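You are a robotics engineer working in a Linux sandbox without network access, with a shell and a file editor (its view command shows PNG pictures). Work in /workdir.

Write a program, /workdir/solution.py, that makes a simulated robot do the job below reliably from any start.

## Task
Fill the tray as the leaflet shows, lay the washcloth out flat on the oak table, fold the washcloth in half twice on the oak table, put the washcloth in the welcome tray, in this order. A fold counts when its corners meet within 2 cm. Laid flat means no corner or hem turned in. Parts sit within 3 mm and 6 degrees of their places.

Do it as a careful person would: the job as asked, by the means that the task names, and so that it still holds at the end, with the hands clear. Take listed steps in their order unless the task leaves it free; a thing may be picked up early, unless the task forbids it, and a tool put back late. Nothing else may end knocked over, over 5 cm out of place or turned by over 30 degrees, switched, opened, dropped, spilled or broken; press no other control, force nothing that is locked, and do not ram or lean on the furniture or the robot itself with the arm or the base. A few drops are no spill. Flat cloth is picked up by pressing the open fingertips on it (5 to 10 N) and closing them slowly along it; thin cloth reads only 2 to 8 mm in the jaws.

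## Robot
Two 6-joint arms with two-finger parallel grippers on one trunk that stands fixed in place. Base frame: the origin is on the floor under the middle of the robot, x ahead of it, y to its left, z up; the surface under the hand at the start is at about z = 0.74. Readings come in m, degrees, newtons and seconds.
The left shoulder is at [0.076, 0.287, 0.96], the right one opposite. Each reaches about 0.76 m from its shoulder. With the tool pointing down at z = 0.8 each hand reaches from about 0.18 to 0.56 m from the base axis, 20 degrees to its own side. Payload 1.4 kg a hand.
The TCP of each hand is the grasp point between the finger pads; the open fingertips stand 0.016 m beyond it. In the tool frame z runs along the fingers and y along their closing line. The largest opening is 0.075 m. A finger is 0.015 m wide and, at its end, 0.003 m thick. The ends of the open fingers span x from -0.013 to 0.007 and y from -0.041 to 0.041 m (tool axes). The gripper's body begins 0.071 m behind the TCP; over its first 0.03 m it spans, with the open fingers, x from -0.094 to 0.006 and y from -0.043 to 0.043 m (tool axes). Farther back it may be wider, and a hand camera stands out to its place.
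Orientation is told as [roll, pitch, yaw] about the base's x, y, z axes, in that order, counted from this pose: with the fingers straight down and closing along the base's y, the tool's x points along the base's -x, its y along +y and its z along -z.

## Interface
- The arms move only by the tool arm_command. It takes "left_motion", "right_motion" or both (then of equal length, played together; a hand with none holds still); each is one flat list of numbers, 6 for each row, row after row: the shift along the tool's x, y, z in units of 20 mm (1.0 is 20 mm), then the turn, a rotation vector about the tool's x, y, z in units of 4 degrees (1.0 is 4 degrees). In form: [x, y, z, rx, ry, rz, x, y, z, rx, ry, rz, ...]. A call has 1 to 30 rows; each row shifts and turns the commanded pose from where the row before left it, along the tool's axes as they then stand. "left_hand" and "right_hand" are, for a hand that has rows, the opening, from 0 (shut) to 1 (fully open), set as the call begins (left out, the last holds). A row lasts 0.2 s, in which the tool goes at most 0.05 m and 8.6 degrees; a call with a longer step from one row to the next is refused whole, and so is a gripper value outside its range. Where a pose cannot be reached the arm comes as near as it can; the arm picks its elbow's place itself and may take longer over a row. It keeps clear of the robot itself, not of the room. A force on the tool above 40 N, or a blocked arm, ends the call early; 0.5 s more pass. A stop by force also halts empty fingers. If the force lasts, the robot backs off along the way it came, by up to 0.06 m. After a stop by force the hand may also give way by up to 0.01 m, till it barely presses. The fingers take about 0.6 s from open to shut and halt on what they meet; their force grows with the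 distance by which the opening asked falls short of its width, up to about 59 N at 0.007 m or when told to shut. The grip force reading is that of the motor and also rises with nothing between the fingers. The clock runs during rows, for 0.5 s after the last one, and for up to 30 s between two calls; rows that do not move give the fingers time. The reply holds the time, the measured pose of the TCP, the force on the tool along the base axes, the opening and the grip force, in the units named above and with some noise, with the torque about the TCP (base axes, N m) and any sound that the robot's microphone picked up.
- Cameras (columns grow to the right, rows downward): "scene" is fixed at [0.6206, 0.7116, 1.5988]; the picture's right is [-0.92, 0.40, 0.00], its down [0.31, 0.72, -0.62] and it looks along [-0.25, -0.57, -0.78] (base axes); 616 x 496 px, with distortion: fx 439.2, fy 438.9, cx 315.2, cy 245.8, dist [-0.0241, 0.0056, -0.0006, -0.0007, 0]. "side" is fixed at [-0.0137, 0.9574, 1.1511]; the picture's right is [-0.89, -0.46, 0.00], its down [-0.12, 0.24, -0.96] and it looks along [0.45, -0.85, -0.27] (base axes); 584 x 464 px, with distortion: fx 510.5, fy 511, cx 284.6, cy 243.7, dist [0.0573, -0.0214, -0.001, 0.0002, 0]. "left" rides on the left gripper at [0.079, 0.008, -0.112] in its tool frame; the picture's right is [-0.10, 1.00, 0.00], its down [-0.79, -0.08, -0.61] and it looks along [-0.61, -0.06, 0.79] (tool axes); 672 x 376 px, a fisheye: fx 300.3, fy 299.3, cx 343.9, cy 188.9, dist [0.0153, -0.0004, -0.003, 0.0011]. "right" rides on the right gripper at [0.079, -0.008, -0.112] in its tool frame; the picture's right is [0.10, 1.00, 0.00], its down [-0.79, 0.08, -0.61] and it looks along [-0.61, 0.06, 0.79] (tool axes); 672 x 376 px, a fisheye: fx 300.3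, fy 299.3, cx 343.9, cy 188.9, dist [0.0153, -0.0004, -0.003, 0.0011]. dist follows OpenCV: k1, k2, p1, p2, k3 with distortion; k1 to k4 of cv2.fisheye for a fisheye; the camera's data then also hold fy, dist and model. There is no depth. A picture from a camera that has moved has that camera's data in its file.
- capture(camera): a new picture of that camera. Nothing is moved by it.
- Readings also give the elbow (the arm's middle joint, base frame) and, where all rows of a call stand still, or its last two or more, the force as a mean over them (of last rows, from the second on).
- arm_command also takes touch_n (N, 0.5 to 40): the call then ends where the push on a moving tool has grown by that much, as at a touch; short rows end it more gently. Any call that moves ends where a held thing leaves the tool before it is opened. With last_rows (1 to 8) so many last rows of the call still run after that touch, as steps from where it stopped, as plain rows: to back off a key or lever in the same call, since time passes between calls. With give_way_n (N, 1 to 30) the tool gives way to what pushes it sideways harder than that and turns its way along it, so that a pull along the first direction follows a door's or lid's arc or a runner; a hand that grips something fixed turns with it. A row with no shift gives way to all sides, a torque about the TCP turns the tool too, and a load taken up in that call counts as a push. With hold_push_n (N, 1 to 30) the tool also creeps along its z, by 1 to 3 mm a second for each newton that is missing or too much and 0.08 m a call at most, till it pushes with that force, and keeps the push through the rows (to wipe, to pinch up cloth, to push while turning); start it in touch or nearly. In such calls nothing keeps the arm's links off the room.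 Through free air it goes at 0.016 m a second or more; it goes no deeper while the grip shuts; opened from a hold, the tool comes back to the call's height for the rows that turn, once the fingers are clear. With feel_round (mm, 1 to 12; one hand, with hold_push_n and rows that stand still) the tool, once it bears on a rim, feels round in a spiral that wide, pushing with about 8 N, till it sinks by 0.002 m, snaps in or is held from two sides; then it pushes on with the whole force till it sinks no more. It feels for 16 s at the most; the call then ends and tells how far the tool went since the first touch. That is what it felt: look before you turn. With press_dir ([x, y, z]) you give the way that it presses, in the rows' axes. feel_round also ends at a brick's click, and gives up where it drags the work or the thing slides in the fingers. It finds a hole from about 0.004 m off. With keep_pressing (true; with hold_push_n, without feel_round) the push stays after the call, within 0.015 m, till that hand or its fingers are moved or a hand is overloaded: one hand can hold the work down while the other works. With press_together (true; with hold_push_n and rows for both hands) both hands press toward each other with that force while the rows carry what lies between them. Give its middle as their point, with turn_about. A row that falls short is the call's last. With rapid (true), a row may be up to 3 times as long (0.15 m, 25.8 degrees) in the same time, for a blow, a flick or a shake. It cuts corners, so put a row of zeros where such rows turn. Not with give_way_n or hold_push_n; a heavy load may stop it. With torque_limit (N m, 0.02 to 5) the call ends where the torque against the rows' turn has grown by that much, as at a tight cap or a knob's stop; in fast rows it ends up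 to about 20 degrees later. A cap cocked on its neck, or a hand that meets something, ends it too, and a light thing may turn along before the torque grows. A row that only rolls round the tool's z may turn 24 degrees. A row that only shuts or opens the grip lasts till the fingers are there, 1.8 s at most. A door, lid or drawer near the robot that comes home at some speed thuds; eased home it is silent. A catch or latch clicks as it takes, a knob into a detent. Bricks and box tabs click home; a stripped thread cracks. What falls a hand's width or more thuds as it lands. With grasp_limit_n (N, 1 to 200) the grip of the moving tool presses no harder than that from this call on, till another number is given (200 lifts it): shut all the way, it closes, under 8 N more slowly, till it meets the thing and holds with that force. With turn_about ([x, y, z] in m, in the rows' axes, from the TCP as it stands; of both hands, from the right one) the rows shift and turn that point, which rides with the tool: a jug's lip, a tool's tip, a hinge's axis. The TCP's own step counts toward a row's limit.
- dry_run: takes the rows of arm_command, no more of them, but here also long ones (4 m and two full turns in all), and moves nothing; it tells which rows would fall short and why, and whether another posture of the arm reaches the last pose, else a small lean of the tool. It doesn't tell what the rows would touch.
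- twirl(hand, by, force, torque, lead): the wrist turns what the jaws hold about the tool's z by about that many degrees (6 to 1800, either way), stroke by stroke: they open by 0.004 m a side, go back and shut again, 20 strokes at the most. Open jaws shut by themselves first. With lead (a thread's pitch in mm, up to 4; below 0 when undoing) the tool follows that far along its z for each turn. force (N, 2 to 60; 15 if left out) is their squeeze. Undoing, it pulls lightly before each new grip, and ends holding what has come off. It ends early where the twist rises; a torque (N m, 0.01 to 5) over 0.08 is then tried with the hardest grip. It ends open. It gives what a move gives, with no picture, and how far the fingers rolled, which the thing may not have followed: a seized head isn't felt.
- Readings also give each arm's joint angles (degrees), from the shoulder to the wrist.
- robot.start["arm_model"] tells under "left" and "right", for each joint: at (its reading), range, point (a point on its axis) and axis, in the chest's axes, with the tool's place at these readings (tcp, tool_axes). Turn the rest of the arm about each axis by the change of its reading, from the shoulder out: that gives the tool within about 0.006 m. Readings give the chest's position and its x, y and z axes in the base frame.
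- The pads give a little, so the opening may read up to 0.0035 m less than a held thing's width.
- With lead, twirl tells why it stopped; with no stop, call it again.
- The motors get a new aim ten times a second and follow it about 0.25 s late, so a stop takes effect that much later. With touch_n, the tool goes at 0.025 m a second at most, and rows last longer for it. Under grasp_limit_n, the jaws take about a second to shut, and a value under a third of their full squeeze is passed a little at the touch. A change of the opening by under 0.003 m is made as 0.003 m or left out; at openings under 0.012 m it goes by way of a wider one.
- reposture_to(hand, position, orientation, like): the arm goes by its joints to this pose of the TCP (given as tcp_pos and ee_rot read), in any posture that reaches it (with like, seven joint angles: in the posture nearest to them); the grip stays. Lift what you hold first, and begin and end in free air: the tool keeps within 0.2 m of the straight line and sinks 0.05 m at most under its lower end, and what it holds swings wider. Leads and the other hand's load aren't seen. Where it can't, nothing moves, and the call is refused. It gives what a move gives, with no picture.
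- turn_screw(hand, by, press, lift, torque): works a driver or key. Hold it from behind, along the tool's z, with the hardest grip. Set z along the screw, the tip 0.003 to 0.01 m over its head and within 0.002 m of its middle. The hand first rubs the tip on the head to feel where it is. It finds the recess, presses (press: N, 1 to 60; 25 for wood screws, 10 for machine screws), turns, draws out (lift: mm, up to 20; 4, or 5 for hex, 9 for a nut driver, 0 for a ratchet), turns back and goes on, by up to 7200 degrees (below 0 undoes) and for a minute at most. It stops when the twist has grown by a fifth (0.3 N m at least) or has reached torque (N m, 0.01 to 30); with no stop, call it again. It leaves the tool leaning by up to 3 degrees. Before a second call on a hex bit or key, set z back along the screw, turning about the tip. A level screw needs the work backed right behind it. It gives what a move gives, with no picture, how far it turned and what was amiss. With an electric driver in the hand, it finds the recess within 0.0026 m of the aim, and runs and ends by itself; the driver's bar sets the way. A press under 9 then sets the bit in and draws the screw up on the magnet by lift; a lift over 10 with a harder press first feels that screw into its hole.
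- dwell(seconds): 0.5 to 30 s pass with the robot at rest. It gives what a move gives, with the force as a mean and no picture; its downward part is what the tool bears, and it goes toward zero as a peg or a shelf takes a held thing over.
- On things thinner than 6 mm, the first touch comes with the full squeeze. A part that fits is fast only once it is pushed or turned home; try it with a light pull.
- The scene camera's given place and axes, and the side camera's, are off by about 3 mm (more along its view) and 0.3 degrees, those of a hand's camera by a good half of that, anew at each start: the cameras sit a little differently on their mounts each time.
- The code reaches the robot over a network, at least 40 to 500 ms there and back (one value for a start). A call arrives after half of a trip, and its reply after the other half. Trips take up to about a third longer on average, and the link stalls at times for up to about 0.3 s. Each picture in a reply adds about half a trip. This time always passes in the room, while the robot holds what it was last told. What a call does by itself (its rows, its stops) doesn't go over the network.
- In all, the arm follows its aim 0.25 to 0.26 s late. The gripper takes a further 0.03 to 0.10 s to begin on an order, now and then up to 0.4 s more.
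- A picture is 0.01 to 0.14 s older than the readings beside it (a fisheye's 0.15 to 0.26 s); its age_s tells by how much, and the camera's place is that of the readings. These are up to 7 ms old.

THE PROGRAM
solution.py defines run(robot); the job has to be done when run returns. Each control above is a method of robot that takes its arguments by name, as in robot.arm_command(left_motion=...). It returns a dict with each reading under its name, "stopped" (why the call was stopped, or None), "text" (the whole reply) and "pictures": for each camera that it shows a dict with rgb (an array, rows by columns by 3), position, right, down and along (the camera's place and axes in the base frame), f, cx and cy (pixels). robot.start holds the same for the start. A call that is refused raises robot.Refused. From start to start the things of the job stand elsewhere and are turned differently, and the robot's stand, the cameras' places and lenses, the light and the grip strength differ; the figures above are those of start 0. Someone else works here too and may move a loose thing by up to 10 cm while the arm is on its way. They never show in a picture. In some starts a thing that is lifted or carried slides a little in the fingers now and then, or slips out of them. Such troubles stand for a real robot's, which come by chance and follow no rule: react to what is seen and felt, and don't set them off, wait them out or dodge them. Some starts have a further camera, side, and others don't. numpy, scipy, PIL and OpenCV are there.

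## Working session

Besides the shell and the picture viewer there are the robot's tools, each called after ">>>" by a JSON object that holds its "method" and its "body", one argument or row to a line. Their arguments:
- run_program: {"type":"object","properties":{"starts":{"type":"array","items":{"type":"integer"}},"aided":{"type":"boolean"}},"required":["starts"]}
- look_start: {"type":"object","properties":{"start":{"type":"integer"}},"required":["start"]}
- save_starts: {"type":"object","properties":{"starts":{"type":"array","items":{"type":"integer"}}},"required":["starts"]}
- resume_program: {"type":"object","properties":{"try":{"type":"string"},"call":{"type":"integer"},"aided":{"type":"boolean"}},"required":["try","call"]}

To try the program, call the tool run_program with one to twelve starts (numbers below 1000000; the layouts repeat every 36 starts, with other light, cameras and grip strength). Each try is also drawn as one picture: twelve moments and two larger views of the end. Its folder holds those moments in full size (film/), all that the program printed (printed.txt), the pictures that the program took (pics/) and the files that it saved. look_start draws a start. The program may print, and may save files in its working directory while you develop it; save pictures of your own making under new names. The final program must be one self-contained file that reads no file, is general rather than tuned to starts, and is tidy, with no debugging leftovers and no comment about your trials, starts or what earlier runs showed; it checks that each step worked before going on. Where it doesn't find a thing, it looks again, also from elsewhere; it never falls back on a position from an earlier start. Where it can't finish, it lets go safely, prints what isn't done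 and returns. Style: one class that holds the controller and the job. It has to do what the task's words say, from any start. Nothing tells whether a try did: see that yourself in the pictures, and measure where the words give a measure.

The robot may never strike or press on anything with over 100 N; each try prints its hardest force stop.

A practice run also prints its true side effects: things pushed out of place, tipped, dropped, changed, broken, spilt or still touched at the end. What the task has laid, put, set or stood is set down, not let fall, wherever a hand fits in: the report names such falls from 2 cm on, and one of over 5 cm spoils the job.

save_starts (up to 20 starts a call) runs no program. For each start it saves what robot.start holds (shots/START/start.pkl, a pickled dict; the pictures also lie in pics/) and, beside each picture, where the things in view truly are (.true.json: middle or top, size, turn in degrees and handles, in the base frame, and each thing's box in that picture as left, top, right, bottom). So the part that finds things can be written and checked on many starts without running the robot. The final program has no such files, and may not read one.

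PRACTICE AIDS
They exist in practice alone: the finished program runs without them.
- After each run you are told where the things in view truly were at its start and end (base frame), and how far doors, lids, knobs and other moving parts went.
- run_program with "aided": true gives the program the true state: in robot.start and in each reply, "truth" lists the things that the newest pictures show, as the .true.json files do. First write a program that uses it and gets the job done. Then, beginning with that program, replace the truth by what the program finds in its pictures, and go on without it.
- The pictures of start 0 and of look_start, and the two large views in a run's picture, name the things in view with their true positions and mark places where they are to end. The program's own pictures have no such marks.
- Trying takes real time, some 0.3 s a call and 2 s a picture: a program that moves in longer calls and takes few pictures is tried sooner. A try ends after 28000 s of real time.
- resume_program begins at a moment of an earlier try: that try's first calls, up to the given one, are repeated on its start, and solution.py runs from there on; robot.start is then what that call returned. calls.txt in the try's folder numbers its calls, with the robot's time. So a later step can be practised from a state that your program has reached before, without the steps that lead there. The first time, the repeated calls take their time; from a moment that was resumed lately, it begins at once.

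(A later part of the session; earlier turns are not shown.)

View /workdir/runs/078_start575/film.png

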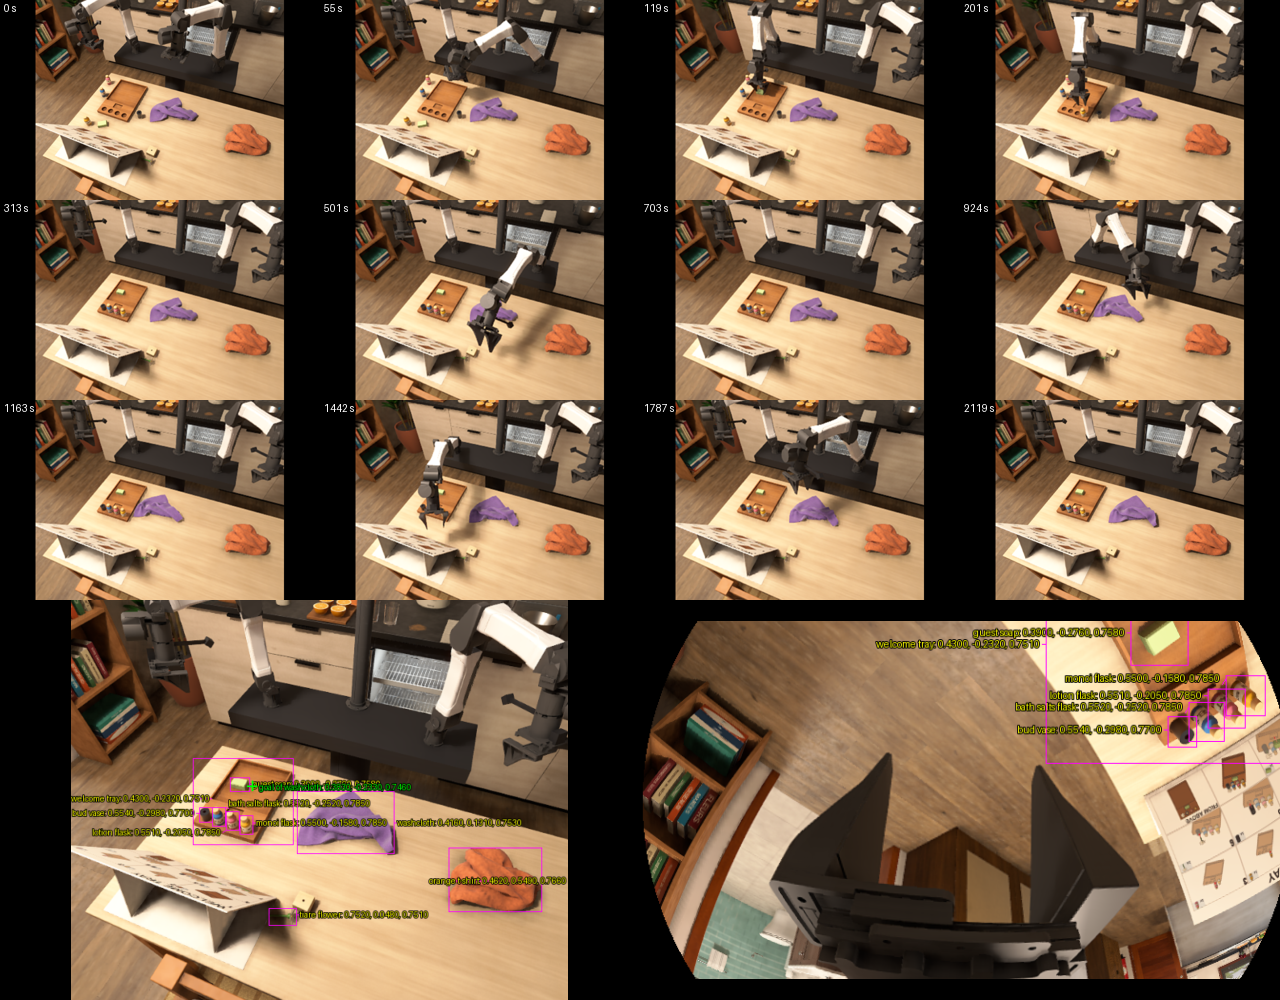

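>>> {"method": "run_program", "body": {
  "starts": [557,558,560,561,563,565,566,569,570,571,573,574]
}}

```text
start 557: the program ran to its end; ended at 816 s after 456 calls; force stops 0; side effects: none; picture: runs/079_start557/film.png
truly, at the start (base frame, m): monoi flask middle [0.579, -0.193, 0.779], turned 50.0 degrees; lotion flask middle [0.238, -0.337, 0.779], turned 94.0 degrees; bath salts flask middle [0.526, -0.335, 0.779], turned 87.0 degrees; guest soap middle [0.435, -0.325, 0.752], turned 42.0 degrees; bud vase middle [0.576, -0.28, 0.764], turned -15.0 degrees; tiare flower middle [0.54, 0.001, 0.751], turned -44.0 degrees; washcloth middle [0.31, 0.102, 0.757], its own corners [[0.272, 0.199, 0.743], [0.342, 0.12, 0.743], [0.435, 0.008, 0.743], [0.185, 0.052, 0.743]], 39% lying open; oak table top [0.525, 0.375, 0.74], turned -90.0 degrees; welcome tray top [0.333, -0.175, 0.746], turned -90.0 degrees; flower block middle [0.575, 0.055, 0.754], turned -90.0 degrees; welcome tray middle [0.38, -0.175, 0.751], turned -90.0 degrees
truly, at the end (base frame, m): monoi flask middle [0.501, -0.105, 0.785], turned 60.0 degrees; lotion flask middle [0.501, -0.152, 0.785], turned -165.0 degrees; bath salts flask middle [0.501, -0.199, 0.785], turned 101.0 degrees; guest soap middle [0.456, -0.175, 0.764], turned 90.0 degrees; bud vase middle [0.501, -0.245, 0.77], turned -15.0 degrees; tiare flower middle [0.5, -0.245, 0.791], turned -146.0 degrees; washcloth middle [0.33, -0.192, 0.76], its own corners [[0.375, -0.118, 0.749], [0.388, -0.108, 0.771], [0.38, -0.096, 0.761], [0.38, -0.109, 0.754]], 27% lying open; oak table top [0.525, 0.375, 0.74], turned -90.0 degrees; welcome tray top [0.333, -0.175, 0.746], turned -90.0 degrees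; orange t-shirt middle [0.412, 0.599, 0.766], its own corners (two of the hem, then the upper outer ends) [[0.43, 0.591, 0.741], [0.396, 0.65, 0.741], [0.374, 0.686, 0.745], [0.479, 0.526, 0.741]], the middle of its top edge [0.412, 0.714, 0.741], 24% lying open
The tray is filled and holds the folded washcloth.

start 558: the program ran to its end; ended at 768 s after 415 calls; force stops 0; side effects: none; picture: runs/079_start558/film.png
truly, at the start (base frame, m): monoi flask middle [0.497, -0.441, 0.779], turned 42.0 degrees; lotion flask middle [0.261, -0.416, 0.779], turned -9.0 degrees; bath salts flask middle [0.669, -0.436, 0.779], turned 140.0 degrees; guest soap middle [0.665, -0.189, 0.752], turned -95.0 degrees; bud vase middle [0.492, 0.085, 0.764], turned 35.0 degrees; tiare flower middle [0.63, -0.285, 0.751], turned 50.0 degrees; washcloth middle [0.371, 0.01, 0.757], its own corners [[0.401, 0.106, 0.743], [0.41, 0.001, 0.743], [0.414, -0.13, 0.771], [0.243, 0.063, 0.743]], 38% lying open; oak table top [0.575, 0.275, 0.74], turned -90.0 degrees; welcome tray top [0.383, -0.275, 0.746], turned -90.0 degrees; welcome tray middle [0.43, -0.275, 0.751], turned -90.0 degrees; flower block middle [0.625, -0.045, 0.754], turned -90.0 degrees
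truly, at the end (base frame, m): monoi flask middle [0.551, -0.204, 0.785], turned 75.0 degrees; lotion flask middle [0.552, -0.252, 0.785], turned 64.0 degrees; bath salts flask middle [0.553, -0.298, 0.785], turned 148.0 degrees; guest soap middle [0.505, -0.275, 0.764], turned -90.0 degrees; bud vase middle [0.552, -0.345, 0.77], turned -9.0 degrees; tiare flower middle [0.553, -0.344, 0.791], turned -117.0 degrees; washcloth middle [0.399, -0.278, 0.759], its own corners [[0.455, -0.201, 0.75], [0.463, -0.206, 0.772], [0.46, -0.195, 0.765], [0.46, -0.201, 0.758]], 26% lying open; oak table top [0.575, 0.275, 0.74], turned -90.0 degrees; welcome tray top [0.383, -0.275, 0.746], turned -90.0 degrees; orange t-shirt middle [0.462, 0.499, 0.766], its own corners (two of the hem, then the upper outer ends) [[0.48, 0.491, 0.741], [0.446, 0.549, 0.741], [0.424, 0.586, 0.745], [0.529, 0.426, 0.741]], the middle of its top edge [0.462, 0.614, 0.741], 24% lying open; welcome tray middle [0.43, -0.275, 0.751], turned -90.0 degrees
The tray is filled and holds the folded washcloth.

start 560: the program ran to its end; ended at 2273 s after 1058 calls; force stops 0; side effects: none; picture: runs/079_start560/film.png
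truly, at the start (base frame, m): monoi flask middle [0.649, -0.085, 0.779], turned -15.0 degrees; lotion flask middle [0.516, -0.359, 0.779], turned 84.0 degrees; bath salts flask middle [0.437, -0.316, 0.779], turned -97.0 degrees; guest soap middle [0.645, -0.246, 0.752], turned -82.0 degrees; bud vase middle [0.541, 0.041, 0.764], turned -83.0 degrees; tiare flower middle [0.525, 0.219, 0.751], turned 71.0 degrees; washcloth middle [0.393, 0.118, 0.757], its own corners [[0.361, 0.209, 0.743], [0.427, 0.134, 0.743], [0.521, 0.044, 0.743], [0.263, 0.079, 0.743]], 38% lying open; oak table top [0.575, 0.375, 0.74], turned -90.0 degrees; welcome tray top [0.383, -0.175, 0.746], turned -90.0 degrees; welcome tray middle [0.43, -0.175, 0.751], turned -90.0 degrees; flower block middle [0.625, 0.055, 0.754], turned -90.0 degrees
truly, at the end (base frame, m): monoi flask middle [0.55, -0.105, 0.785], turned -8.0 degrees; lotion flask middle [0.551, -0.151, 0.785], turned 85.0 degrees; bath salts flask middle [0.552, -0.199, 0.785], turned -92.0 degrees; guest soap middle [0.505, -0.175, 0.764], turned -89.0 degrees; bud vase middle [0.552, -0.245, 0.77], turned -129.0 degrees; tiare flower middle [0.551, -0.245, 0.791], turned 153.0 degrees; washcloth middle [0.39, -0.174, 0.76], its own corners [[0.446, -0.102, 0.769], [0.449, -0.093, 0.763], [0.453, -0.099, 0.755], [0.456, -0.097, 0.749]], 26% lying open; oak table top [0.575, 0.375, 0.74], turned -90.0 degrees; welcome tray top [0.382, -0.178, 0.746], turned -89.0 degrees; orange t-shirt middle [0.462, 0.599, 0.766], its own corners (two of the hem, then the upper outer ends) [[0.48, 0.591, 0.741], [0.446, 0.649, 0.741], [0.424, 0.686, 0.745], [0.529, 0.526, 0.741]], the middle of its top edge [0.462, 0.714, 0.741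], 24% lying open
The tray is filled and holds the folded washcloth.

start 561: the program ran to its end; ended at 916 s after 477 calls; force stops 0; side effects: none; picture: runs/079_start561/film.png
truly, at the start (base frame, m): monoi flask middle [0.354, -0.338, 0.779], turned 60.0 degrees; lotion flask middle [0.236, -0.332, 0.779], turned 129.0 degrees; bath salts flask middle [0.299, -0.319, 0.779], turned -20.0 degrees; guest soap middle [0.505, -0.346, 0.752], turned 2.0 degrees; bud vase middle [0.59, -0.09, 0.764], turned -80.0 degrees; tiare flower middle [0.507, 0.144, 0.751], turned 0.0 degrees; washcloth middle [0.374, 0.174, 0.761], its own corners [[0.387, 0.26, 0.743], [0.393, 0.159, 0.742], [0.442, 0.064, 0.744], [0.297, 0.241, 0.756]], 25% lying open; oak table top [0.525, 0.375, 0.74], turned -90.0 degrees; welcome tray top [0.333, -0.175, 0.746], turned -90.0 degrees; welcome tray middle [0.38, -0.175, 0.751], turned -90.0 degrees; flower block middle [0.468, 0.135, 0.754], turned -72.0 degrees
truly, at the end (base frame, m): monoi flask middle [0.505, -0.105, 0.785], turned 91.0 degrees; lotion flask middle [0.504, -0.153, 0.785], turned -154.0 degrees; bath salts flask middle [0.501, -0.199, 0.785], turned -2.0 degrees; guest soap middle [0.456, -0.174, 0.764], turned -92.0 degrees; bud vase middle [0.502, -0.246, 0.77], turned -85.0 degrees; tiare flower middle [0.502, -0.244, 0.792], turned 123.0 degrees; washcloth middle [0.351, -0.172, 0.759], its own corners [[0.417, -0.103, 0.775], [0.411, -0.094, 0.75], [0.416, -0.092, 0.756], [0.41, -0.088, 0.765]], 24% lying open; oak table top [0.525, 0.375, 0.74], turned -90.0 degrees; welcome tray top [0.334, -0.171, 0.746], turned -92.0 degrees; orange t-shirt middle [0.412, 0.599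, 0.766], its own corners (two of the hem, then the upper outer ends) [[0.43, 0.591, 0.741], [0.396, 0.65, 0.741], [0.374, 0.686, 0.745], [0.479, 0.526, 0.741]], the middle of its top edge [0.412, 0.714, 0.741], 24% lying open
The tray is filled and holds the folded washcloth.

start 563: the program ran to its end; ended at 1055 s after 539 calls; force stops 0; side effects: none; picture: runs/079_start563/film.png
truly, at the start (base frame, m): monoi flask middle [0.622, -0.462, 0.779], turned 75.0 degrees; lotion flask middle [0.294, -0.433, 0.779], turned 157.0 degrees; bath salts flask middle [0.364, -0.47, 0.779], turned -92.0 degrees; guest soap middle [0.497, -0.451, 0.752], turned -54.0 degrees; bud vase middle [0.622, -0.408, 0.764], turned 75.0 degrees; tiare flower middle [0.607, -0.273, 0.751], turned 124.0 degrees; washcloth middle [0.409, 0.052, 0.76], its own corners [[0.408, 0.149, 0.743], [0.444, 0.053, 0.743], [0.449, 0.0, 0.782], [0.292, 0.087, 0.743]], 32% lying open; oak table top [0.575, 0.275, 0.74], turned -90.0 degrees; welcome tray top [0.383, -0.275, 0.746], turned -90.0 degrees; welcome tray middle [0.43, -0.275, 0.751], turned -90.0 degrees; flower block middle [0.625, -0.045, 0.754], turned -90.0 degrees
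truly, at the end (base frame, m): monoi flask middle [0.553, -0.205, 0.785], turned 107.0 degrees; lotion flask middle [0.552, -0.251, 0.785], turned -149.0 degrees; bath salts flask middle [0.552, -0.298, 0.785], turned -58.0 degrees; guest soap middle [0.505, -0.274, 0.764], turned 90.0 degrees; bud vase middle [0.551, -0.345, 0.77], turned 84.0 degrees; tiare flower middle [0.552, -0.345, 0.791], turned 116.0 degrees; washcloth middle [0.384, -0.268, 0.759], its own corners [[0.45, -0.196, 0.751], [0.454, -0.2, 0.769], [0.448, -0.19, 0.762], [0.446, -0.193, 0.756]], 26% lying open; oak table top [0.575, 0.275, 0.74], turned -90.0 degrees; welcome tray top [0.383, -0.275, 0.746], turned -90.0 degrees; orange t-shirt middle [0.462, 0.499, 0.766], its own corners (two of the hem, then the upper outer ends) [[0.48, 0.491, 0.741], [0.446, 0.549, 0.741], [0.424, 0.586, 0.745], [0.529, 0.426, 0.741]], the middle of its top edge [0.462, 0.614, 0.741], 24% lying open; welcome tray middle [0.43, -0.275, 0.751], turned -90.0 degrees
The tray is filled and holds the folded washcloth.

start 565: the program ran to its end; ended at 667 s after 411 calls; force stops 0; side effects: none; picture: runs/079_start565/film.png
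truly, at the start (base frame, m): monoi flask middle [0.6, -0.364, 0.779], turned 65.0 degrees; lotion flask middle [0.309, -0.466, 0.779], turned -155.0 degrees; bath salts flask middle [0.241, -0.426, 0.779], turned -19.0 degrees; guest soap middle [0.586, -0.286, 0.752], turned 10.0 degrees; bud vase middle [0.61, -0.138, 0.764], turned -24.0 degrees; tiare flower middle [0.517, 0.066, 0.751], turned 10.0 degrees; washcloth middle [0.326, -0.02, 0.759], its own corners [[0.339, 0.073, 0.743], [0.351, -0.035, 0.743], [0.37, -0.167, 0.758], [0.204, 0.021, 0.743]], 36% lying open; oak table top [0.525, 0.275, 0.74], turned -90.0 degrees; welcome tray top [0.333, -0.275, 0.746], turned -90.0 degrees; welcome tray middle [0.38, -0.275, 0.751], turned -90.0 degrees; flower block middle [0.575, -0.045, 0.754], turned -90.0 degrees
truly, at the end (base frame, m): monoi flask middle [0.501, -0.205, 0.785], turned 82.0 degrees; lotion flask middle [0.501, -0.251, 0.785], turned -107.0 degrees; bath salts flask middle [0.502, -0.299, 0.785], turned 96.0 degrees; guest soap middle [0.456, -0.276, 0.764], turned 89.0 degrees; bud vase middle [0.503, -0.346, 0.77], turned -27.0 degrees; tiare flower middle [0.503, -0.346, 0.791], turned 122.0 degrees; washcloth middle [0.338, -0.282, 0.76], its own corners [[0.401, -0.21, 0.749], [0.401, -0.216, 0.772], [0.396, -0.204, 0.764], [0.401, -0.21, 0.759]], 24% lying open; oak table top [0.525, 0.275, 0.74], turned -90.0 degrees; welcome tray top [0.333, -0.275, 0.746], turned -90.0 degrees; orange t-shirt middle [0.412, 0.499, 0.766], its own corners (two of the hem, then the upper outer ends) [[0.43, 0.491, 0.741], [0.396, 0.55, 0.741], [0.374, 0.586, 0.745], [0.479, 0.426, 0.741]], the middle of its top edge [0.412, 0.614, 0.741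], 24% lying open; welcome tray middle [0.38, -0.275, 0.751], turned -90.0 degrees
The tray is filled and holds the folded washcloth.

start 566: the program ran to its end; ended at 748 s after 406 calls; force stops 0; side effects: none; picture: runs/079_start566/film.png
truly, at the start (base frame, m): monoi flask middle [0.593, -0.397, 0.779], turned -128.0 degrees; lotion flask middle [0.34, -0.379, 0.779], turned 66.0 degrees; bath salts flask middle [0.43, -0.368, 0.779], turned -90.0 degrees; guest soap middle [0.622, -0.329, 0.752], turned -68.0 degrees; bud vase middle [0.522, 0.022, 0.764], turned -130.0 degrees; tiare flower middle [0.602, 0.1, 0.751], turned -120.0 degrees; washcloth middle [0.443, 0.129, 0.761], its own corners [[0.409, 0.214, 0.743], [0.47, 0.132, 0.743], [0.562, 0.061, 0.743], [0.38, 0.16, 0.751]], 24% lying open; oak table top [0.575, 0.325, 0.74], turned -90.0 degrees; welcome tray top [0.383, -0.225, 0.746], turned -90.0 degrees; welcome tray middle [0.43, -0.225, 0.751], turned -90.0 degrees; flower block middle [0.625, 0.005, 0.754], turned -90.0 degrees
truly, at the end (base frame, m): monoi flask middle [0.553, -0.156, 0.785], turned -98.0 degrees; lotion flask middle [0.553, -0.203, 0.785], turned 85.0 degrees; bath salts flask middle [0.554, -0.25, 0.785], turned -80.0 degrees; guest soap middle [0.507, -0.226, 0.764], turned -90.0 degrees; bud vase middle [0.553, -0.296, 0.77], turned -166.0 degrees; tiare flower middle [0.554, -0.296, 0.791], turned 125.0 degrees; washcloth middle [0.392, -0.215, 0.76], its own corners [[0.455, -0.141, 0.751], [0.459, -0.147, 0.774], [0.453, -0.134, 0.765], [0.454, -0.139, 0.757]], 24% lying open; oak table top [0.575, 0.325, 0.74], turned -90.0 degrees; welcome tray top [0.384, -0.227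, 0.746], turned -90.0 degrees; orange t-shirt middle [0.462, 0.549, 0.766], its own corners (two of the hem, then the upper outer ends) [[0.48, 0.541, 0.741], [0.446, 0.599, 0.741], [0.424, 0.636, 0.745], [0.529, 0.476, 0.741]], the middle of its top edge [0.462, 0.664, 0.741], 24% lying open; welcome tray middle [0.431, -0.226, 0.751], turned -90.0 degrees
The tray is filled and holds the folded washcloth.

start 569: the program ran to its end; ended at 816 s after 447 calls; force stops 0; side effects: none; picture: runs/079_start569/film.png
truly, at the start (base frame, m): monoi flask middle [0.623, -0.389, 0.779], turned -180.0 degrees; lotion flask middle [0.388, -0.426, 0.779], turned 112.0 degrees; bath salts flask middle [0.28, -0.368, 0.779], turned -68.0 degrees; guest soap middle [0.419, -0.065, 0.752], turned -24.0 degrees; bud vase middle [0.634, -0.056, 0.764], turned -173.0 degrees; tiare flower middle [0.57, 0.11, 0.751], turned 137.0 degrees; washcloth middle [0.338, 0.081, 0.761], its own corners [[0.358, 0.179, 0.743], [0.371, 0.073, 0.743], [0.374, 0.024, 0.784], [0.234, 0.138, 0.743]], 31% lying open; oak table top [0.575, 0.325, 0.74], turned -90.0 degrees; welcome tray top [0.383, -0.225, 0.746], turned -90.0 degrees; welcome tray middle [0.43, -0.225, 0.751], turned -90.0 degrees; flower block middle [0.625, 0.005, 0.754], turned -90.0 degrees
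truly, at the end (base frame, m): monoi flask middle [0.551, -0.155, 0.785], turned -156.0 degrees; lotion flask middle [0.551, -0.201, 0.785], turned 127.0 degrees; bath salts flask middle [0.553, -0.25, 0.785], turned -17.0 degrees; guest soap middle [0.506, -0.225, 0.764], turned -90.0 degrees; bud vase middle [0.553, -0.296, 0.77], turned -179.0 degrees; tiare flower middle [0.554, -0.296, 0.791], turned 158.0 degrees; washcloth middle [0.392, -0.228, 0.761], its own corners [[0.452, -0.15, 0.749], [0.457, -0.159, 0.776], [0.45, -0.147, 0.763], [0.448, -0.15, 0.756]], 25% lying open; oak table top [0.575, 0.325, 0.74], turned -90.0 degrees; welcome tray top [0.383, -0.225, 0.746], turned -90.0 degrees; orange t-shirt middle [0.462, 0.549, 0.766], its own corners (two of the hem, then the upper outer ends) [[0.48, 0.541, 0.741], [0.446, 0.599, 0.741], [0.424, 0.636, 0.745], [0.529, 0.476, 0.741]], the middle of its top edge [0.462, 0.664, 0.741], 24% lying open; welcome tray middle [0.43, -0.225, 0.751], turned -90.0 degrees
The tray is filled and holds the folded washcloth.

start 570: the program ran to its end; ended at 966 s after 532 calls; force stops 0; side effects: none; picture: runs/079_start570/film.png
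truly, at the start (base frame, m): monoi flask middle [0.348, -0.405, 0.779], turned -178.0 degrees; lotion flask middle [0.551, -0.401, 0.779], turned 168.0 degrees; bath salts flask middle [0.418, -0.397, 0.779], turned -116.0 degrees; guest soap middle [0.633, -0.366, 0.752], turned -3.0 degrees; bud vase middle [0.546, -0.01, 0.764], turned 103.0 degrees; tiare flower middle [0.643, 0.043, 0.751], turned -57.0 degrees; washcloth middle [0.398, 0.013, 0.759], its own corners [[0.409, 0.109, 0.743], [0.432, 0.004, 0.743], [0.449, -0.06, 0.771], [0.286, 0.062, 0.743]], 33% lying open; oak table top [0.575, 0.325, 0.74], turned -90.0 degrees; welcome tray top [0.383, -0.225, 0.746], turned -90.0 degrees; welcome tray middle [0.43, -0.225, 0.751], turned -90.0 degrees; flower block middle [0.585, 0.061, 0.754], turned -71.0 degrees
truly, at the end (base frame, m): monoi flask middle [0.555, -0.155, 0.785], turned -135.0 degrees; lotion flask middle [0.553, -0.202, 0.785], turned 176.0 degrees; bath salts flask middle [0.553, -0.249, 0.785], turned -96.0 degrees; guest soap middle [0.507, -0.225, 0.764], turned -91.0 degrees; bud vase middle [0.552, -0.296, 0.77], turned 69.0 degrees; tiare flower middle [0.554, -0.296, 0.791], turned 145.0 degrees; washcloth middle [0.393, -0.216, 0.76], its own corners [[0.447, -0.134, 0.749], [0.449, -0.141, 0.774], [0.449, -0.132, 0.764], [0.448, -0.132, 0.757]], 25% lying open; oak table top [0.575, 0.325, 0.74], turned -90.0 degrees; welcome tray top [0.384, -0.222, 0.746], turned -91.0 degrees; orange t-shirt middle [0.462, 0.549, 0.766], its own corners (two of the hem, then the upper outer ends) [[0.48, 0.541, 0.741], [0.446, 0.599, 0.741], [0.424, 0.636, 0.745], [0.529, 0.476, 0.741]], the middle of its top edge [0.462, 0.664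, 0.741], 24% lying open; welcome tray middle [0.431, -0.223, 0.751], turned -91.0 degrees
The tray is filled and holds the folded washcloth.

start 571: the program ran to its end; ended at 687 s after 342 calls; force stops 0; side effects: none; picture: runs/079_start571/film.png
truly, at the start (base frame, m): monoi flask middle [0.487, -0.437, 0.779], turned -145.0 degrees; lotion flask middle [0.301, -0.465, 0.779], turned -160.0 degrees; bath salts flask middle [0.586, -0.463, 0.779], turned 61.0 degrees; guest soap middle [0.69, -0.409, 0.752], turned -23.0 degrees; bud vase middle [0.549, 0.088, 0.764], turned -28.0 degrees; tiare flower middle [0.7, -0.2, 0.751], turned -88.0 degrees; washcloth middle [0.4, 0.021, 0.761], its own corners [[0.382, 0.109, 0.743], [0.427, 0.021, 0.743], [0.506, -0.079, 0.743], [0.341, 0.06, 0.753]], 25% lying open; oak table top [0.625, 0.275, 0.74], turned -90.0 degrees; welcome tray top [0.433, -0.275, 0.746], turned -90.0 degrees
truly, at the end (base frame, m): monoi flask middle [0.601, -0.204, 0.785], turned -113.0 degrees; lotion flask middle [0.601, -0.252, 0.785], turned -122.0 degrees; bath salts flask middle [0.601, -0.299, 0.785], turned 83.0 degrees; guest soap middle [0.388, -0.319, 0.758], turned 83.0 degrees; bud vase middle [0.601, -0.345, 0.77], turned -54.0 degrees; tiare flower middle [0.74, -0.211, 0.751], turned 91.0 degrees; washcloth middle [0.4, 0.021, 0.761], its own corners [[0.382, 0.109, 0.743], [0.427, 0.021, 0.743], [0.506, -0.079, 0.743], [0.341, 0.06, 0.753]], 25% lying open; oak table top [0.625, 0.275, 0.74], turned -90.0 degrees; welcome tray top [0.433, -0.275, 0.746], turned -90.0 degrees; orange t-shirt middle [0.512, 0.499, 0.766], its own corners (two of the hem, then the upper outer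 ends) [[0.53, 0.491, 0.741], [0.496, 0.549, 0.741], [0.474, 0.586, 0.745], [0.579, 0.426, 0.741]], the middle of its top edge [0.512, 0.614, 0.741], 24% lying open; welcome tray middle [0.48, -0.275, 0.751], turned -90.0 degrees
Stopped, as the flower is not in its place. Not done: filling the tray, making room for the washcloth, flattening and folding the washcloth, putting it in the tray, seeing to the flower block, checking the tray, standing clear

start 573: the program ran to its end; ended at 812 s after 458 calls; force stops 1, the hardest at 40 N; side effects: none; picture: runs/079_start573/film.png
truly, at the start (base frame, m): monoi flask middle [0.576, -0.339, 0.779], turned 91.0 degrees; lotion flask middle [0.275, -0.342, 0.779], turned -106.0 degrees; bath salts flask middle [0.405, -0.323, 0.779], turned -97.0 degrees; guest soap middle [0.505, -0.346, 0.752], turned -25.0 degrees; bud vase middle [0.643, -0.127, 0.764], turned -33.0 degrees; tiare flower middle [0.627, -0.029, 0.751], turned 93.0 degrees; washcloth middle [0.398, 0.068, 0.761], its own corners [[0.372, 0.152, 0.743], [0.428, 0.072, 0.743], [0.513, -0.019, 0.744], [0.339, 0.102, 0.751]], 25% lying open; oak table top [0.575, 0.375, 0.74], turned -90.0 degrees; welcome tray top [0.383, -0.175, 0.746], turned -90.0 degrees; welcome tray middle [0.43, -0.175, 0.751], turned -90.0 degrees; flower block middle [0.625, 0.055, 0.754], turned -90.0 degrees
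truly, at the end (base frame, m): monoi flask middle [0.552, -0.106, 0.785], turned 117.0 degrees; lotion flask middle [0.552, -0.152, 0.785], turned -51.0 degrees; bath salts flask middle [0.552, -0.2, 0.785], turned -95.0 degrees; guest soap middle [0.506, -0.175, 0.764], turned -90.0 degrees; bud vase middle [0.553, -0.246, 0.77], turned -17.0 degrees; tiare flower middle [0.553, -0.245, 0.791], turned -147.0 degrees; washcloth middle [0.385, -0.17, 0.76], its own corners [[0.444, -0.093, 0.754], [0.445, -0.089, 0.766], [0.451, -0.101, 0.769], [0.441, -0.091, 0.749]], 25% lying open; oak table top [0.575, 0.375, 0.74], turned -90.0 degrees; welcome tray top [0.383, -0.175, 0.746], turned -90.0 degrees; orange t-shirt middle [0.462, 0.599, 0.766], its own corners (two of the hem, then the upper outer ends) [[0.48, 0.591, 0.741], [0.446, 0.649, 0.741], [0.424, 0.686, 0.745], [0.529, 0.526, 0.741]], the middle of its top edge [0.462, 0.714, 0.741], 24% lying open
The tray is filled and holds the folded washcloth.

start 574: the program ran to its end; ended at 852 s after 521 calls; force stops 0; side effects: none; picture: runs/079_start574/film.png
truly, at the start (base frame, m): monoi flask middle [0.479, -0.466, 0.779], turned -12.0 degrees; lotion flask middle [0.283, -0.438, 0.779], turned -149.0 degrees; bath salts flask middle [0.342, -0.415, 0.779], turned -97.0 degrees; guest soap middle [0.606, -0.442, 0.752], turned 31.0 degrees; bud vase middle [0.646, -0.318, 0.764], turned -63.0 degrees; tiare flower middle [0.647, -0.25, 0.751], turned -142.0 degrees; washcloth middle [0.349, 0.058, 0.761], its own corners [[0.364, 0.147, 0.743], [0.37, 0.046, 0.743], [0.421, -0.054, 0.743], [0.283, 0.127, 0.753]], 26% lying open; oak table top [0.575, 0.275, 0.74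], turned -90.0 degrees; welcome tray top [0.383, -0.275, 0.746], turned -90.0 degrees; welcome tray middle [0.43, -0.275, 0.751], turned -90.0 degrees; flower block middle [0.625, -0.045, 0.754], turned -90.0 degrees
truly, at the end (base frame, m): monoi flask middle [0.552, -0.204, 0.785], turned 21.0 degrees; lotion flask middle [0.551, -0.251, 0.785], turned -99.0 degrees; bath salts flask middle [0.552, -0.298, 0.785], turned -74.0 degrees; guest soap middle [0.506, -0.274, 0.764], turned 90.0 degrees; bud vase middle [0.551, -0.346, 0.77], turned -76.0 degrees; tiare flower middle [0.553, -0.345, 0.791], turned -146.0 degrees; washcloth middle [0.393, -0.277, 0.759], its own corners [[0.453, -0.196, 0.756], [0.451, -0.199, 0.749], [0.449, -0.206, 0.77], [0.451, -0.193, 0.767]], 25% lying open; oak table top [0.575, 0.275, 0.74], turned -90.0 degrees; welcome tray top [0.383, -0.275, 0.746], turned -90.0 degrees; orange t-shirt middle [0.462, 0.499, 0.766], its own corners (two of the hem, then the upper outer ends) [[0.48, 0.491, 0.741], [0.446, 0.549, 0.741], [0.424, 0.586, 0.745], [0.529, 0.426, 0.741]], the middle of its top edge [0.462, 0.614, 0.741], 24% lying open; welcome tray middle [0.43, -0.275, 0.751], turned -90.0 degrees
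The tray is filled and holds the folded washcloth.
```

```bash
cd /workdir; cmp solution.py dev/final_v2.py && echo same; python3 - <<'E'
import numpy as np, itertools
C={541:[[0.523,-0.176],[0.524,-0.174],[0.529,-0.19],[0.522,-0.177]],
542:[[0.419,-0.266],[0.419,-0.26],[0.418,-0.257],[0.413,-0.251]],
543:[[0.4,-0.189],[0.408,-0.198],[0.403,-0.184],[0.403,-0.189]],
546:[[0.466,-0.179],[0.464,-0.175],[0.467,-0.176],[0.467,-0.165]],
548:[[0.41,-0.2],[0.409,-0.202],[0.414,-0.211],[0.414,-0.197]],
549:[[0.405,-0.143],[0.396,-0.133],[0.393,-0.131],[0.4,-0.129]],
550:[[0.394,-0.207],[0.396,-0.213],[0.386,-0.205],[0.396,-0.207]],
551:[[0.389,-0.137],[0.393,-0.142],[0.39,-0.131],[0.387,-0.134]],
552:[[0.446,-0.049],[0.453,-0.053],[0.455,-0.043],[0.447,-0.048]],
554:[[0.41,-0.096],[0.408,-0.078],[0.407,-0.083],[0.406,-0.084]],
555:[[0.398,-0.252],[0.408,-0.26],[0.405,-0.25],[0.397,-0.249]],
557:[[0.375,-0.118],[0.388,-0.108],[0.38,-0.096],[0.38,-0.109]],
558:[[0.455,-0.201],[0.463,-0.206],[0.46,-0.195],[0.46,-0.201]],
560:[[0.446,-0.102],[0.449,-0.093],[0.453,-0.099],[0.456,-0.097]],
561:[[0.417,-0.103],[0.411,-0.094],[0.416,-0.092],[0.41,-0.088]],
563:[[0.45,-0.196],[0.454,-0.2],[0.448,-0.19],[0.446,-0.193]],
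565:[[0.401,-0.21],[0.401,-0.216],[0.396,-0.204],[0.401,-0.21]],
566:[[0.455,-0.141],[0.459,-0.147],[0.453,-0.134],[0.454,-0.139]],
569:[[0.452,-0.15],[0.457,-0.159],[0.45,-0.147],[0.448,-0.15]],
570:[[0.447,-0.134],[0.449,-0.141],[0.449,-0.132],[0.448,-0.132]],
573:[[0.444,-0.093],[0.445,-0.089],[0.451,-0.101],[0.441,-0.091]],
574:[[0.453,-0.196],[0.451,-0.199],[0.449,-0.206],[0.451,-0.193]]}
for k,c in C.items():
    c=np.array(c); print(k, round(1000*max(np.linalg.norm(a-b) for a,b in itertools.combinations(c,2)),1), end=' | ')
E
echo; ls dev/src; wc -l dev/src/*; ls runs/079_start571/pics | wc -l; grep -n -i "stop\|force" runs/079_start573/calls.txt | head
```

```text
same
541 16.8 | 542 16.2 | 543 14.9 | 546 14.0 | 548 14.0 | 549 17.0 | 550 12.8 | 551 11.4 | 552 10.8 | 554 18.1 | 555 15.6 | 557 22.6 | 558 11.4 | 560 11.2 | 561 16.6 | 563 11.7 | 565 13.0 | 566 14.3 | 569 13.9 | 570 9.1 | 573 14.1 | 574 13.2 | 
a_head.py
b_arm.py
c_sight.py
d_plan.py
e_reach.py
f_find.py
g_parts.py
h_cloth.py
i_job.py
   177 dev/src/a_head.py
   252 dev/src/b_arm.py
   269 dev/src/c_sight.py
   227 dev/src/d_plan.py
    14 dev/src/e_reach.py
   259 dev/src/f_find.py
   668 dev/src/g_parts.py
   619 dev/src/h_cloth.py
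    79 dev/src/i_job.py
  2564 total
232
```

View /workdir/runs/079_start571/film.png

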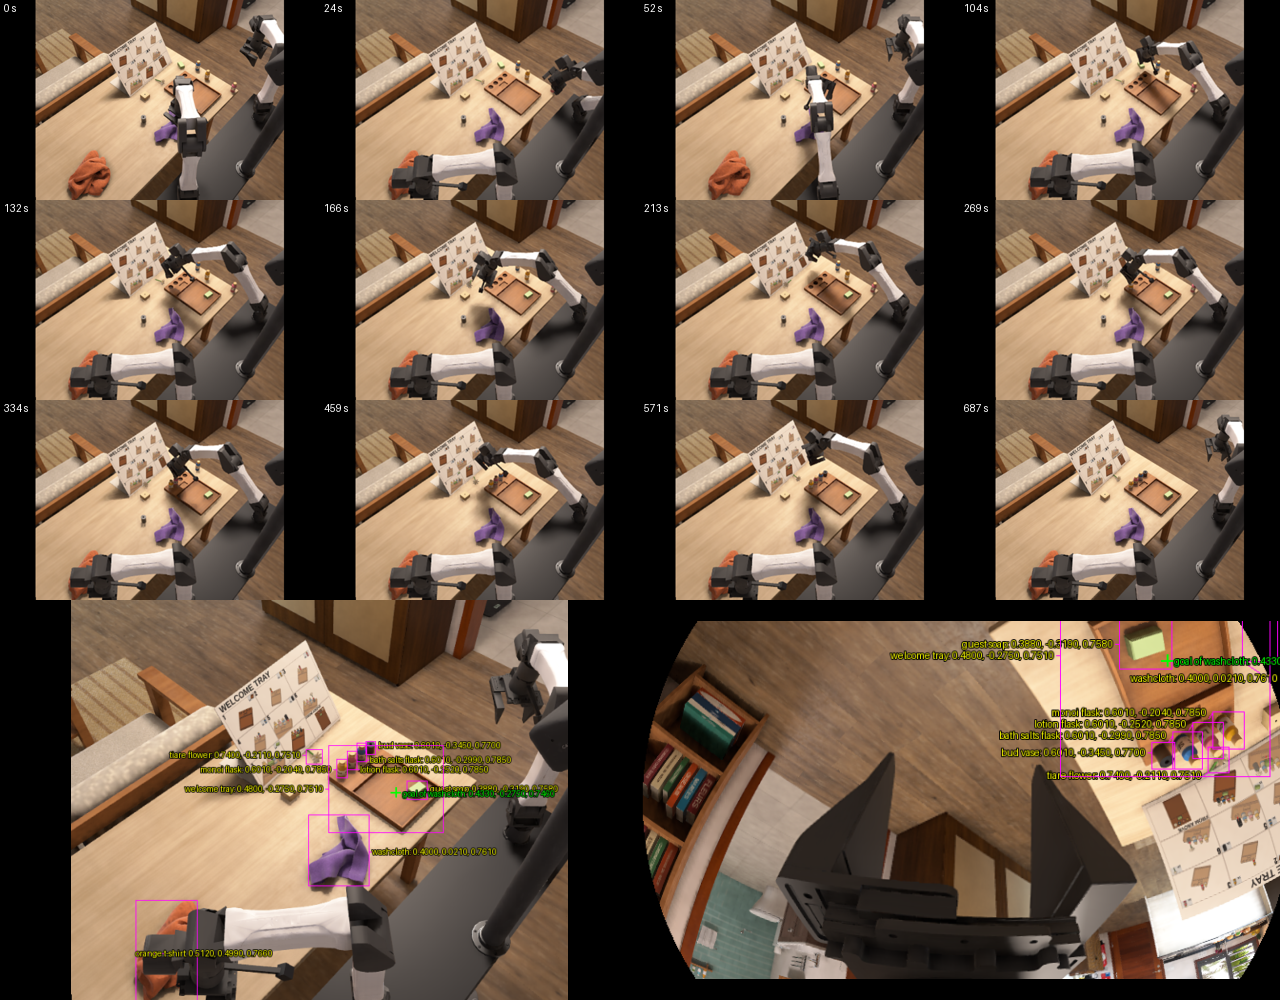

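```bash
cd /workdir; sed -n '245,345p' runs/079_start571/calls.txt | cut -c1-200; cat dev/common.py; cat dev/acts.py
```

```text
245 402.3 s arm_command
246 405.4 s arm_command
247 406.4 s arm_command
248 406.7 s capture
249 407.9 s arm_command
250 409.0 s arm_command
251 410.3 s arm_command
252 411.8 s arm_command
253 412.0 s capture
254 413.2 s arm_command
255 416.1 s reposture_to
256 419.7 s arm_command
257 419.9 s capture
258 426.1 s arm_command
259 431.2 s arm_command
260 432.7 s arm_command
261 433.7 s reposture_to
262 438.8 s arm_command
263 439.0 s capture
264 441.3 s arm_command
265 441.5 s capture
266 447.8 s arm_command
267 448.0 s capture
268 454.0 s arm_command
269 454.2 s capture
270 459.5 s arm_command
271 459.6 s capture
272 466.9 s arm_command
273 467.1 s capture
274 474.4 s arm_command
275 479.7 s arm_command
276 481.3 s arm_command
277 483.5 s arm_command
278 483.8 s capture
279 489.7 s arm_command
280 489.9 s capture
281 494.0 s arm_command
282 494.3 s capture
283 501.8 s arm_command
284 502.0 s capture
285 506.7 s arm_command
286 506.9 s capture
287 511.0 s arm_command
288 511.2 s capture
289 517.4 s arm_command
290 517.6 s capture
291 522.4 s arm_command
292 522.6 s capture
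293 526.9 s arm_command
294 527.2 s capture
295 534.0 s arm_command
296 534.9 s reposture_to
297 540.8 s arm_command
298 541.0 s capture
299 548.9 s arm_command
300 553.8 s arm_command
301 553.9 s capture
302 558.2 s arm_command
303 558.4 s capture
304 565.8 s arm_command
305 566.0 s capture
306 570.9 s arm_command
307 571.1 s capture
308 577.1 s arm_command
309 577.3 s capture
310 588.4 s arm_command
311 588.6 s capture
312 593.6 s arm_command
313 594.0 s capture
314 602.4 s arm_command
315 602.5 s capture
316 610.4 s arm_command
317 610.6 s capture
318 615.5 s arm_command
319 615.7 s capture
320 619.9 s arm_command
321 620.1 s capture
322 625.9 s arm_command
323 626.0 s capture
324 629.9 s arm_command
325 630.1 s capture
326 635.1 s arm_command
327 635.2 s capture
328 642.3 s arm_command
329 642.5 s capture
330 647.3 s arm_command
331 647.5 s capture
332 654.8 s arm_command
333 655.0 s capture
334 661.3 s arm_command
335 661.5 s capture
336 665.0 s arm_command
337 665.1 s capture
338 669.7 s arm_command
339 669.9 s capture
340 679.1 s arm_command
341 679.3 s capture
342 686.7 s arm_command
import pickle, json, numpy as np, cv2, glob, os
def start(i): return pickle.load(open(f'/workdir/shots/{i}/start.pkl','rb'))
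def truth(i):
    d={}
    for f in sorted(glob.glob(f'/workdir/shots/{i}/pics/*.true.json')):
        for t in json.load(open(f))['things']:
            k=t['name']+(' top' if 'top' in t else '')
            d.setdefault(k,t)
    return d
def save(name,rgb): cv2.imwrite('/workdir/v/'+name,cv2.cvtColor(np.ascontiguousarray(rgb).astype(np.uint8),cv2.COLOR_RGB2BGR))
def grid(ims,cols):
    h=max(i.shape[0] for i in ims); w=max(i.shape[1] for i in ims)
    rows=(len(ims)+cols-1)//cols
    g=np.zeros((rows*h,cols*w,3),np.uint8)
    for k,i in enumerate(ims):
        if i.ndim==2: i=np.dstack([i]*3)
        g[k//cols*h:k//cols*h+i.shape[0],k%cols*w:k%cols*w+i.shape[1]]=i
    return g
def label(im,s,p=(4,16)):
    im=np.ascontiguousarray(im).copy()
    cv2.putText(im,str(s),p,cv2.FONT_HERSHEY_SIMPLEX,0.55,(0,0,0),3);cv2.putText(im,str(s),p,cv2.FONT_HERSHEY_SIMPLEX,0.55,(255,255,0),1);return im
def pic(run,name):
    b=f'/workdir/runs/{run}/pics/{name}'
    d=json.load(open(b+'.json'))
    for k in ('position','right','down','along','dist'): d[k]=np.array(d[k],float)
    d['rgb']=cv2.cvtColor(cv2.imread(b+'.png'),cv2.COLOR_BGR2RGB)
    return d
def picnames(run,cam=''):
    return sorted(os.path.basename(f)[:-4] for f in glob.glob(f'/workdir/runs/{run}/pics/*{cam}.png'))
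class Fake:
    def __init__(s,st): s.start=st
def job(i):
    import job as jb
    return jb.Housekeeper(Fake(start(i)))
np.set_printoptions(linewidth=200,suppress=True,precision=3)
class Run:
    """A finished run, replayed offline."""
    def __init__(s,name):
        import job as jb
        if not os.path.isdir(f'/workdir/runs/{name}'): name=os.path.basename(sorted(glob.glob(f'/workdir/runs/{name}*'))[-1])
        s.name=name; d=pickle.load(open(f'/workdir/runs/{name}/log.pkl','rb')); s.log=d['log']; s.state=d['state']
        s.H=jb.Housekeeper(Fake(d['start'])); s.H.__dict__.update({k:v for k,v in d['state'].items() if k in ('flaw','tray','things','sightings','arm','mount','backdrop')})
        caps=[e for e in s.log if e['kind']=='capture']
        names=sorted(picnames(name),key=lambda n:int(n.split('_')[0]))
        for e,n in zip(caps[::-1],names[::-1]): e['file']=n
        s.looks=[e for e in caps if 'camera' in e]
        T=[t for t in d['start'].get('truth') or [] if t['name']=='welcome tray' and 'top' in t]
        s.true_tray=np.array(T[0]['top'][:2])+[.047,0] if T else None
    def own(s,p,tray=None):
        if s.true_tray is None: s.true_tray=np.array(truth(int(s.name.split('start')[1].split('_')[0])%36)['welcome tray top']['top'][:2])+[.047,0]
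        return s.H.tray_points(np.array(p,float)-[*s.true_tray,.74],tray)
    def view(s,e,final=False):
        if isinstance(e,int): e=[x for x in s.looks if x['n']<=e][-1]
        p=pic(s.name,e['file']); assert e['file'].endswith(e['camera']); p.setdefault('model','pinhole')
        if e['width'] is not None: p['width']=e['width']
        s.H.flaw=s.state['flaw'] if final else e['flaw']
        if 'mind' in e: s.H.__dict__.update(__import__('copy').deepcopy(e['mind']))
        v=s.H.view_of(e['camera'],p); v['n']=e['n']; v['tag']=e['tag']; v['truth']=e['truth']; return v
    def views(s,f=lambda e:True,final=False): return [s.view(e,final) for e in s.looks if f(e)]
def mark(H,v,pts,col=(255,255,0),im=None,r=3,k=1):
    im=v['rgb'].copy() if im is None else im
    for p in H.project(v,np.array(pts,float).reshape(-1,3)): cv2.circle(im,(int((p[0]+.5)*k),int((p[1]+.5)*k)),r,col,1)
    return im
def ortho(H,v,c,half,cell,z=0.742):
    g=H.level_grid((c[0]-half,c[1]-half),(c[0]+half-1e-9,c[1]+half-1e-9),z,cell)[::-1,::-1]
    px=H.project(v,g); im=H.sample(v['rgb'],px)*np.where(H.sample(v['free'],px)>.99,1,.3)[...,None]
    return np.ascontiguousarray(im.clip(0,255).astype(np.uint8))
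def opix(p,c,half,cell): return (int((c[1]+half-p[1])/cell),int((c[0]+half-p[0])/cell))
def fix_corners(R):
    """recompute the reports' corners with the tray's pose as it was after the calibration"""
    import job as jb
    last=[e for e in R.looks if e['flaw'] is not None and all(np.allclose(e['flaw'][h],R.state['flaw'][h]) for h in e['flaw'])][0]
    tray=[e['truth']['welcome tray'] for e in R.log if e['n']<=last['n'] and 'welcome tray' in (e.get('truth') or {})][-1]
    R.to_own=lambda p:R.H.tray_points((np.array(p)-jb.spot(tray['centre'],.74))@jb.turn([0,0,np.radians(tray['yaw']+90)]),last['tray'])
    for e in R.log:
        T=e.get('truth') or {}
        if 'report' in e and 'washcloth' in T: e['corners']=R.to_own(T['washcloth']['own_corners'])
import sys,glob,re,os
for d in sorted(sum([glob.glob(f'/workdir/runs/{a}_*') for a in sys.argv[1].split(',')],[])):
    if not os.path.exists(d+'/notes.txt'): continue
    out=[]; on=False
    for l in open(d+'/notes.txt'):
        w=l.split('] ',1)[-1].split()
        if not w: continue
        if w[0]=='seen': on=True; out.append('%d'%(100*float(w[w.index('area')+1])))
        elif w[0] in('spread',): out.append('S' if w[1]=='-1' else 'R')
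        elif w[0] in('tumble','nudge','smooth','uncover'): out.append({'tumble':'T','nudge':'N','smooth':'m','uncover':'U'}[w[0]])
        elif w[0] in('fold1','fold2'): out.append('|F%s>%s'%(w[0][-1],w[w.index('open')-1]))
        elif w[0]=='TROUBLE' and on: out.append('!')
    print(os.path.basename(d).replace('_start',' '),' '.join(out))
```

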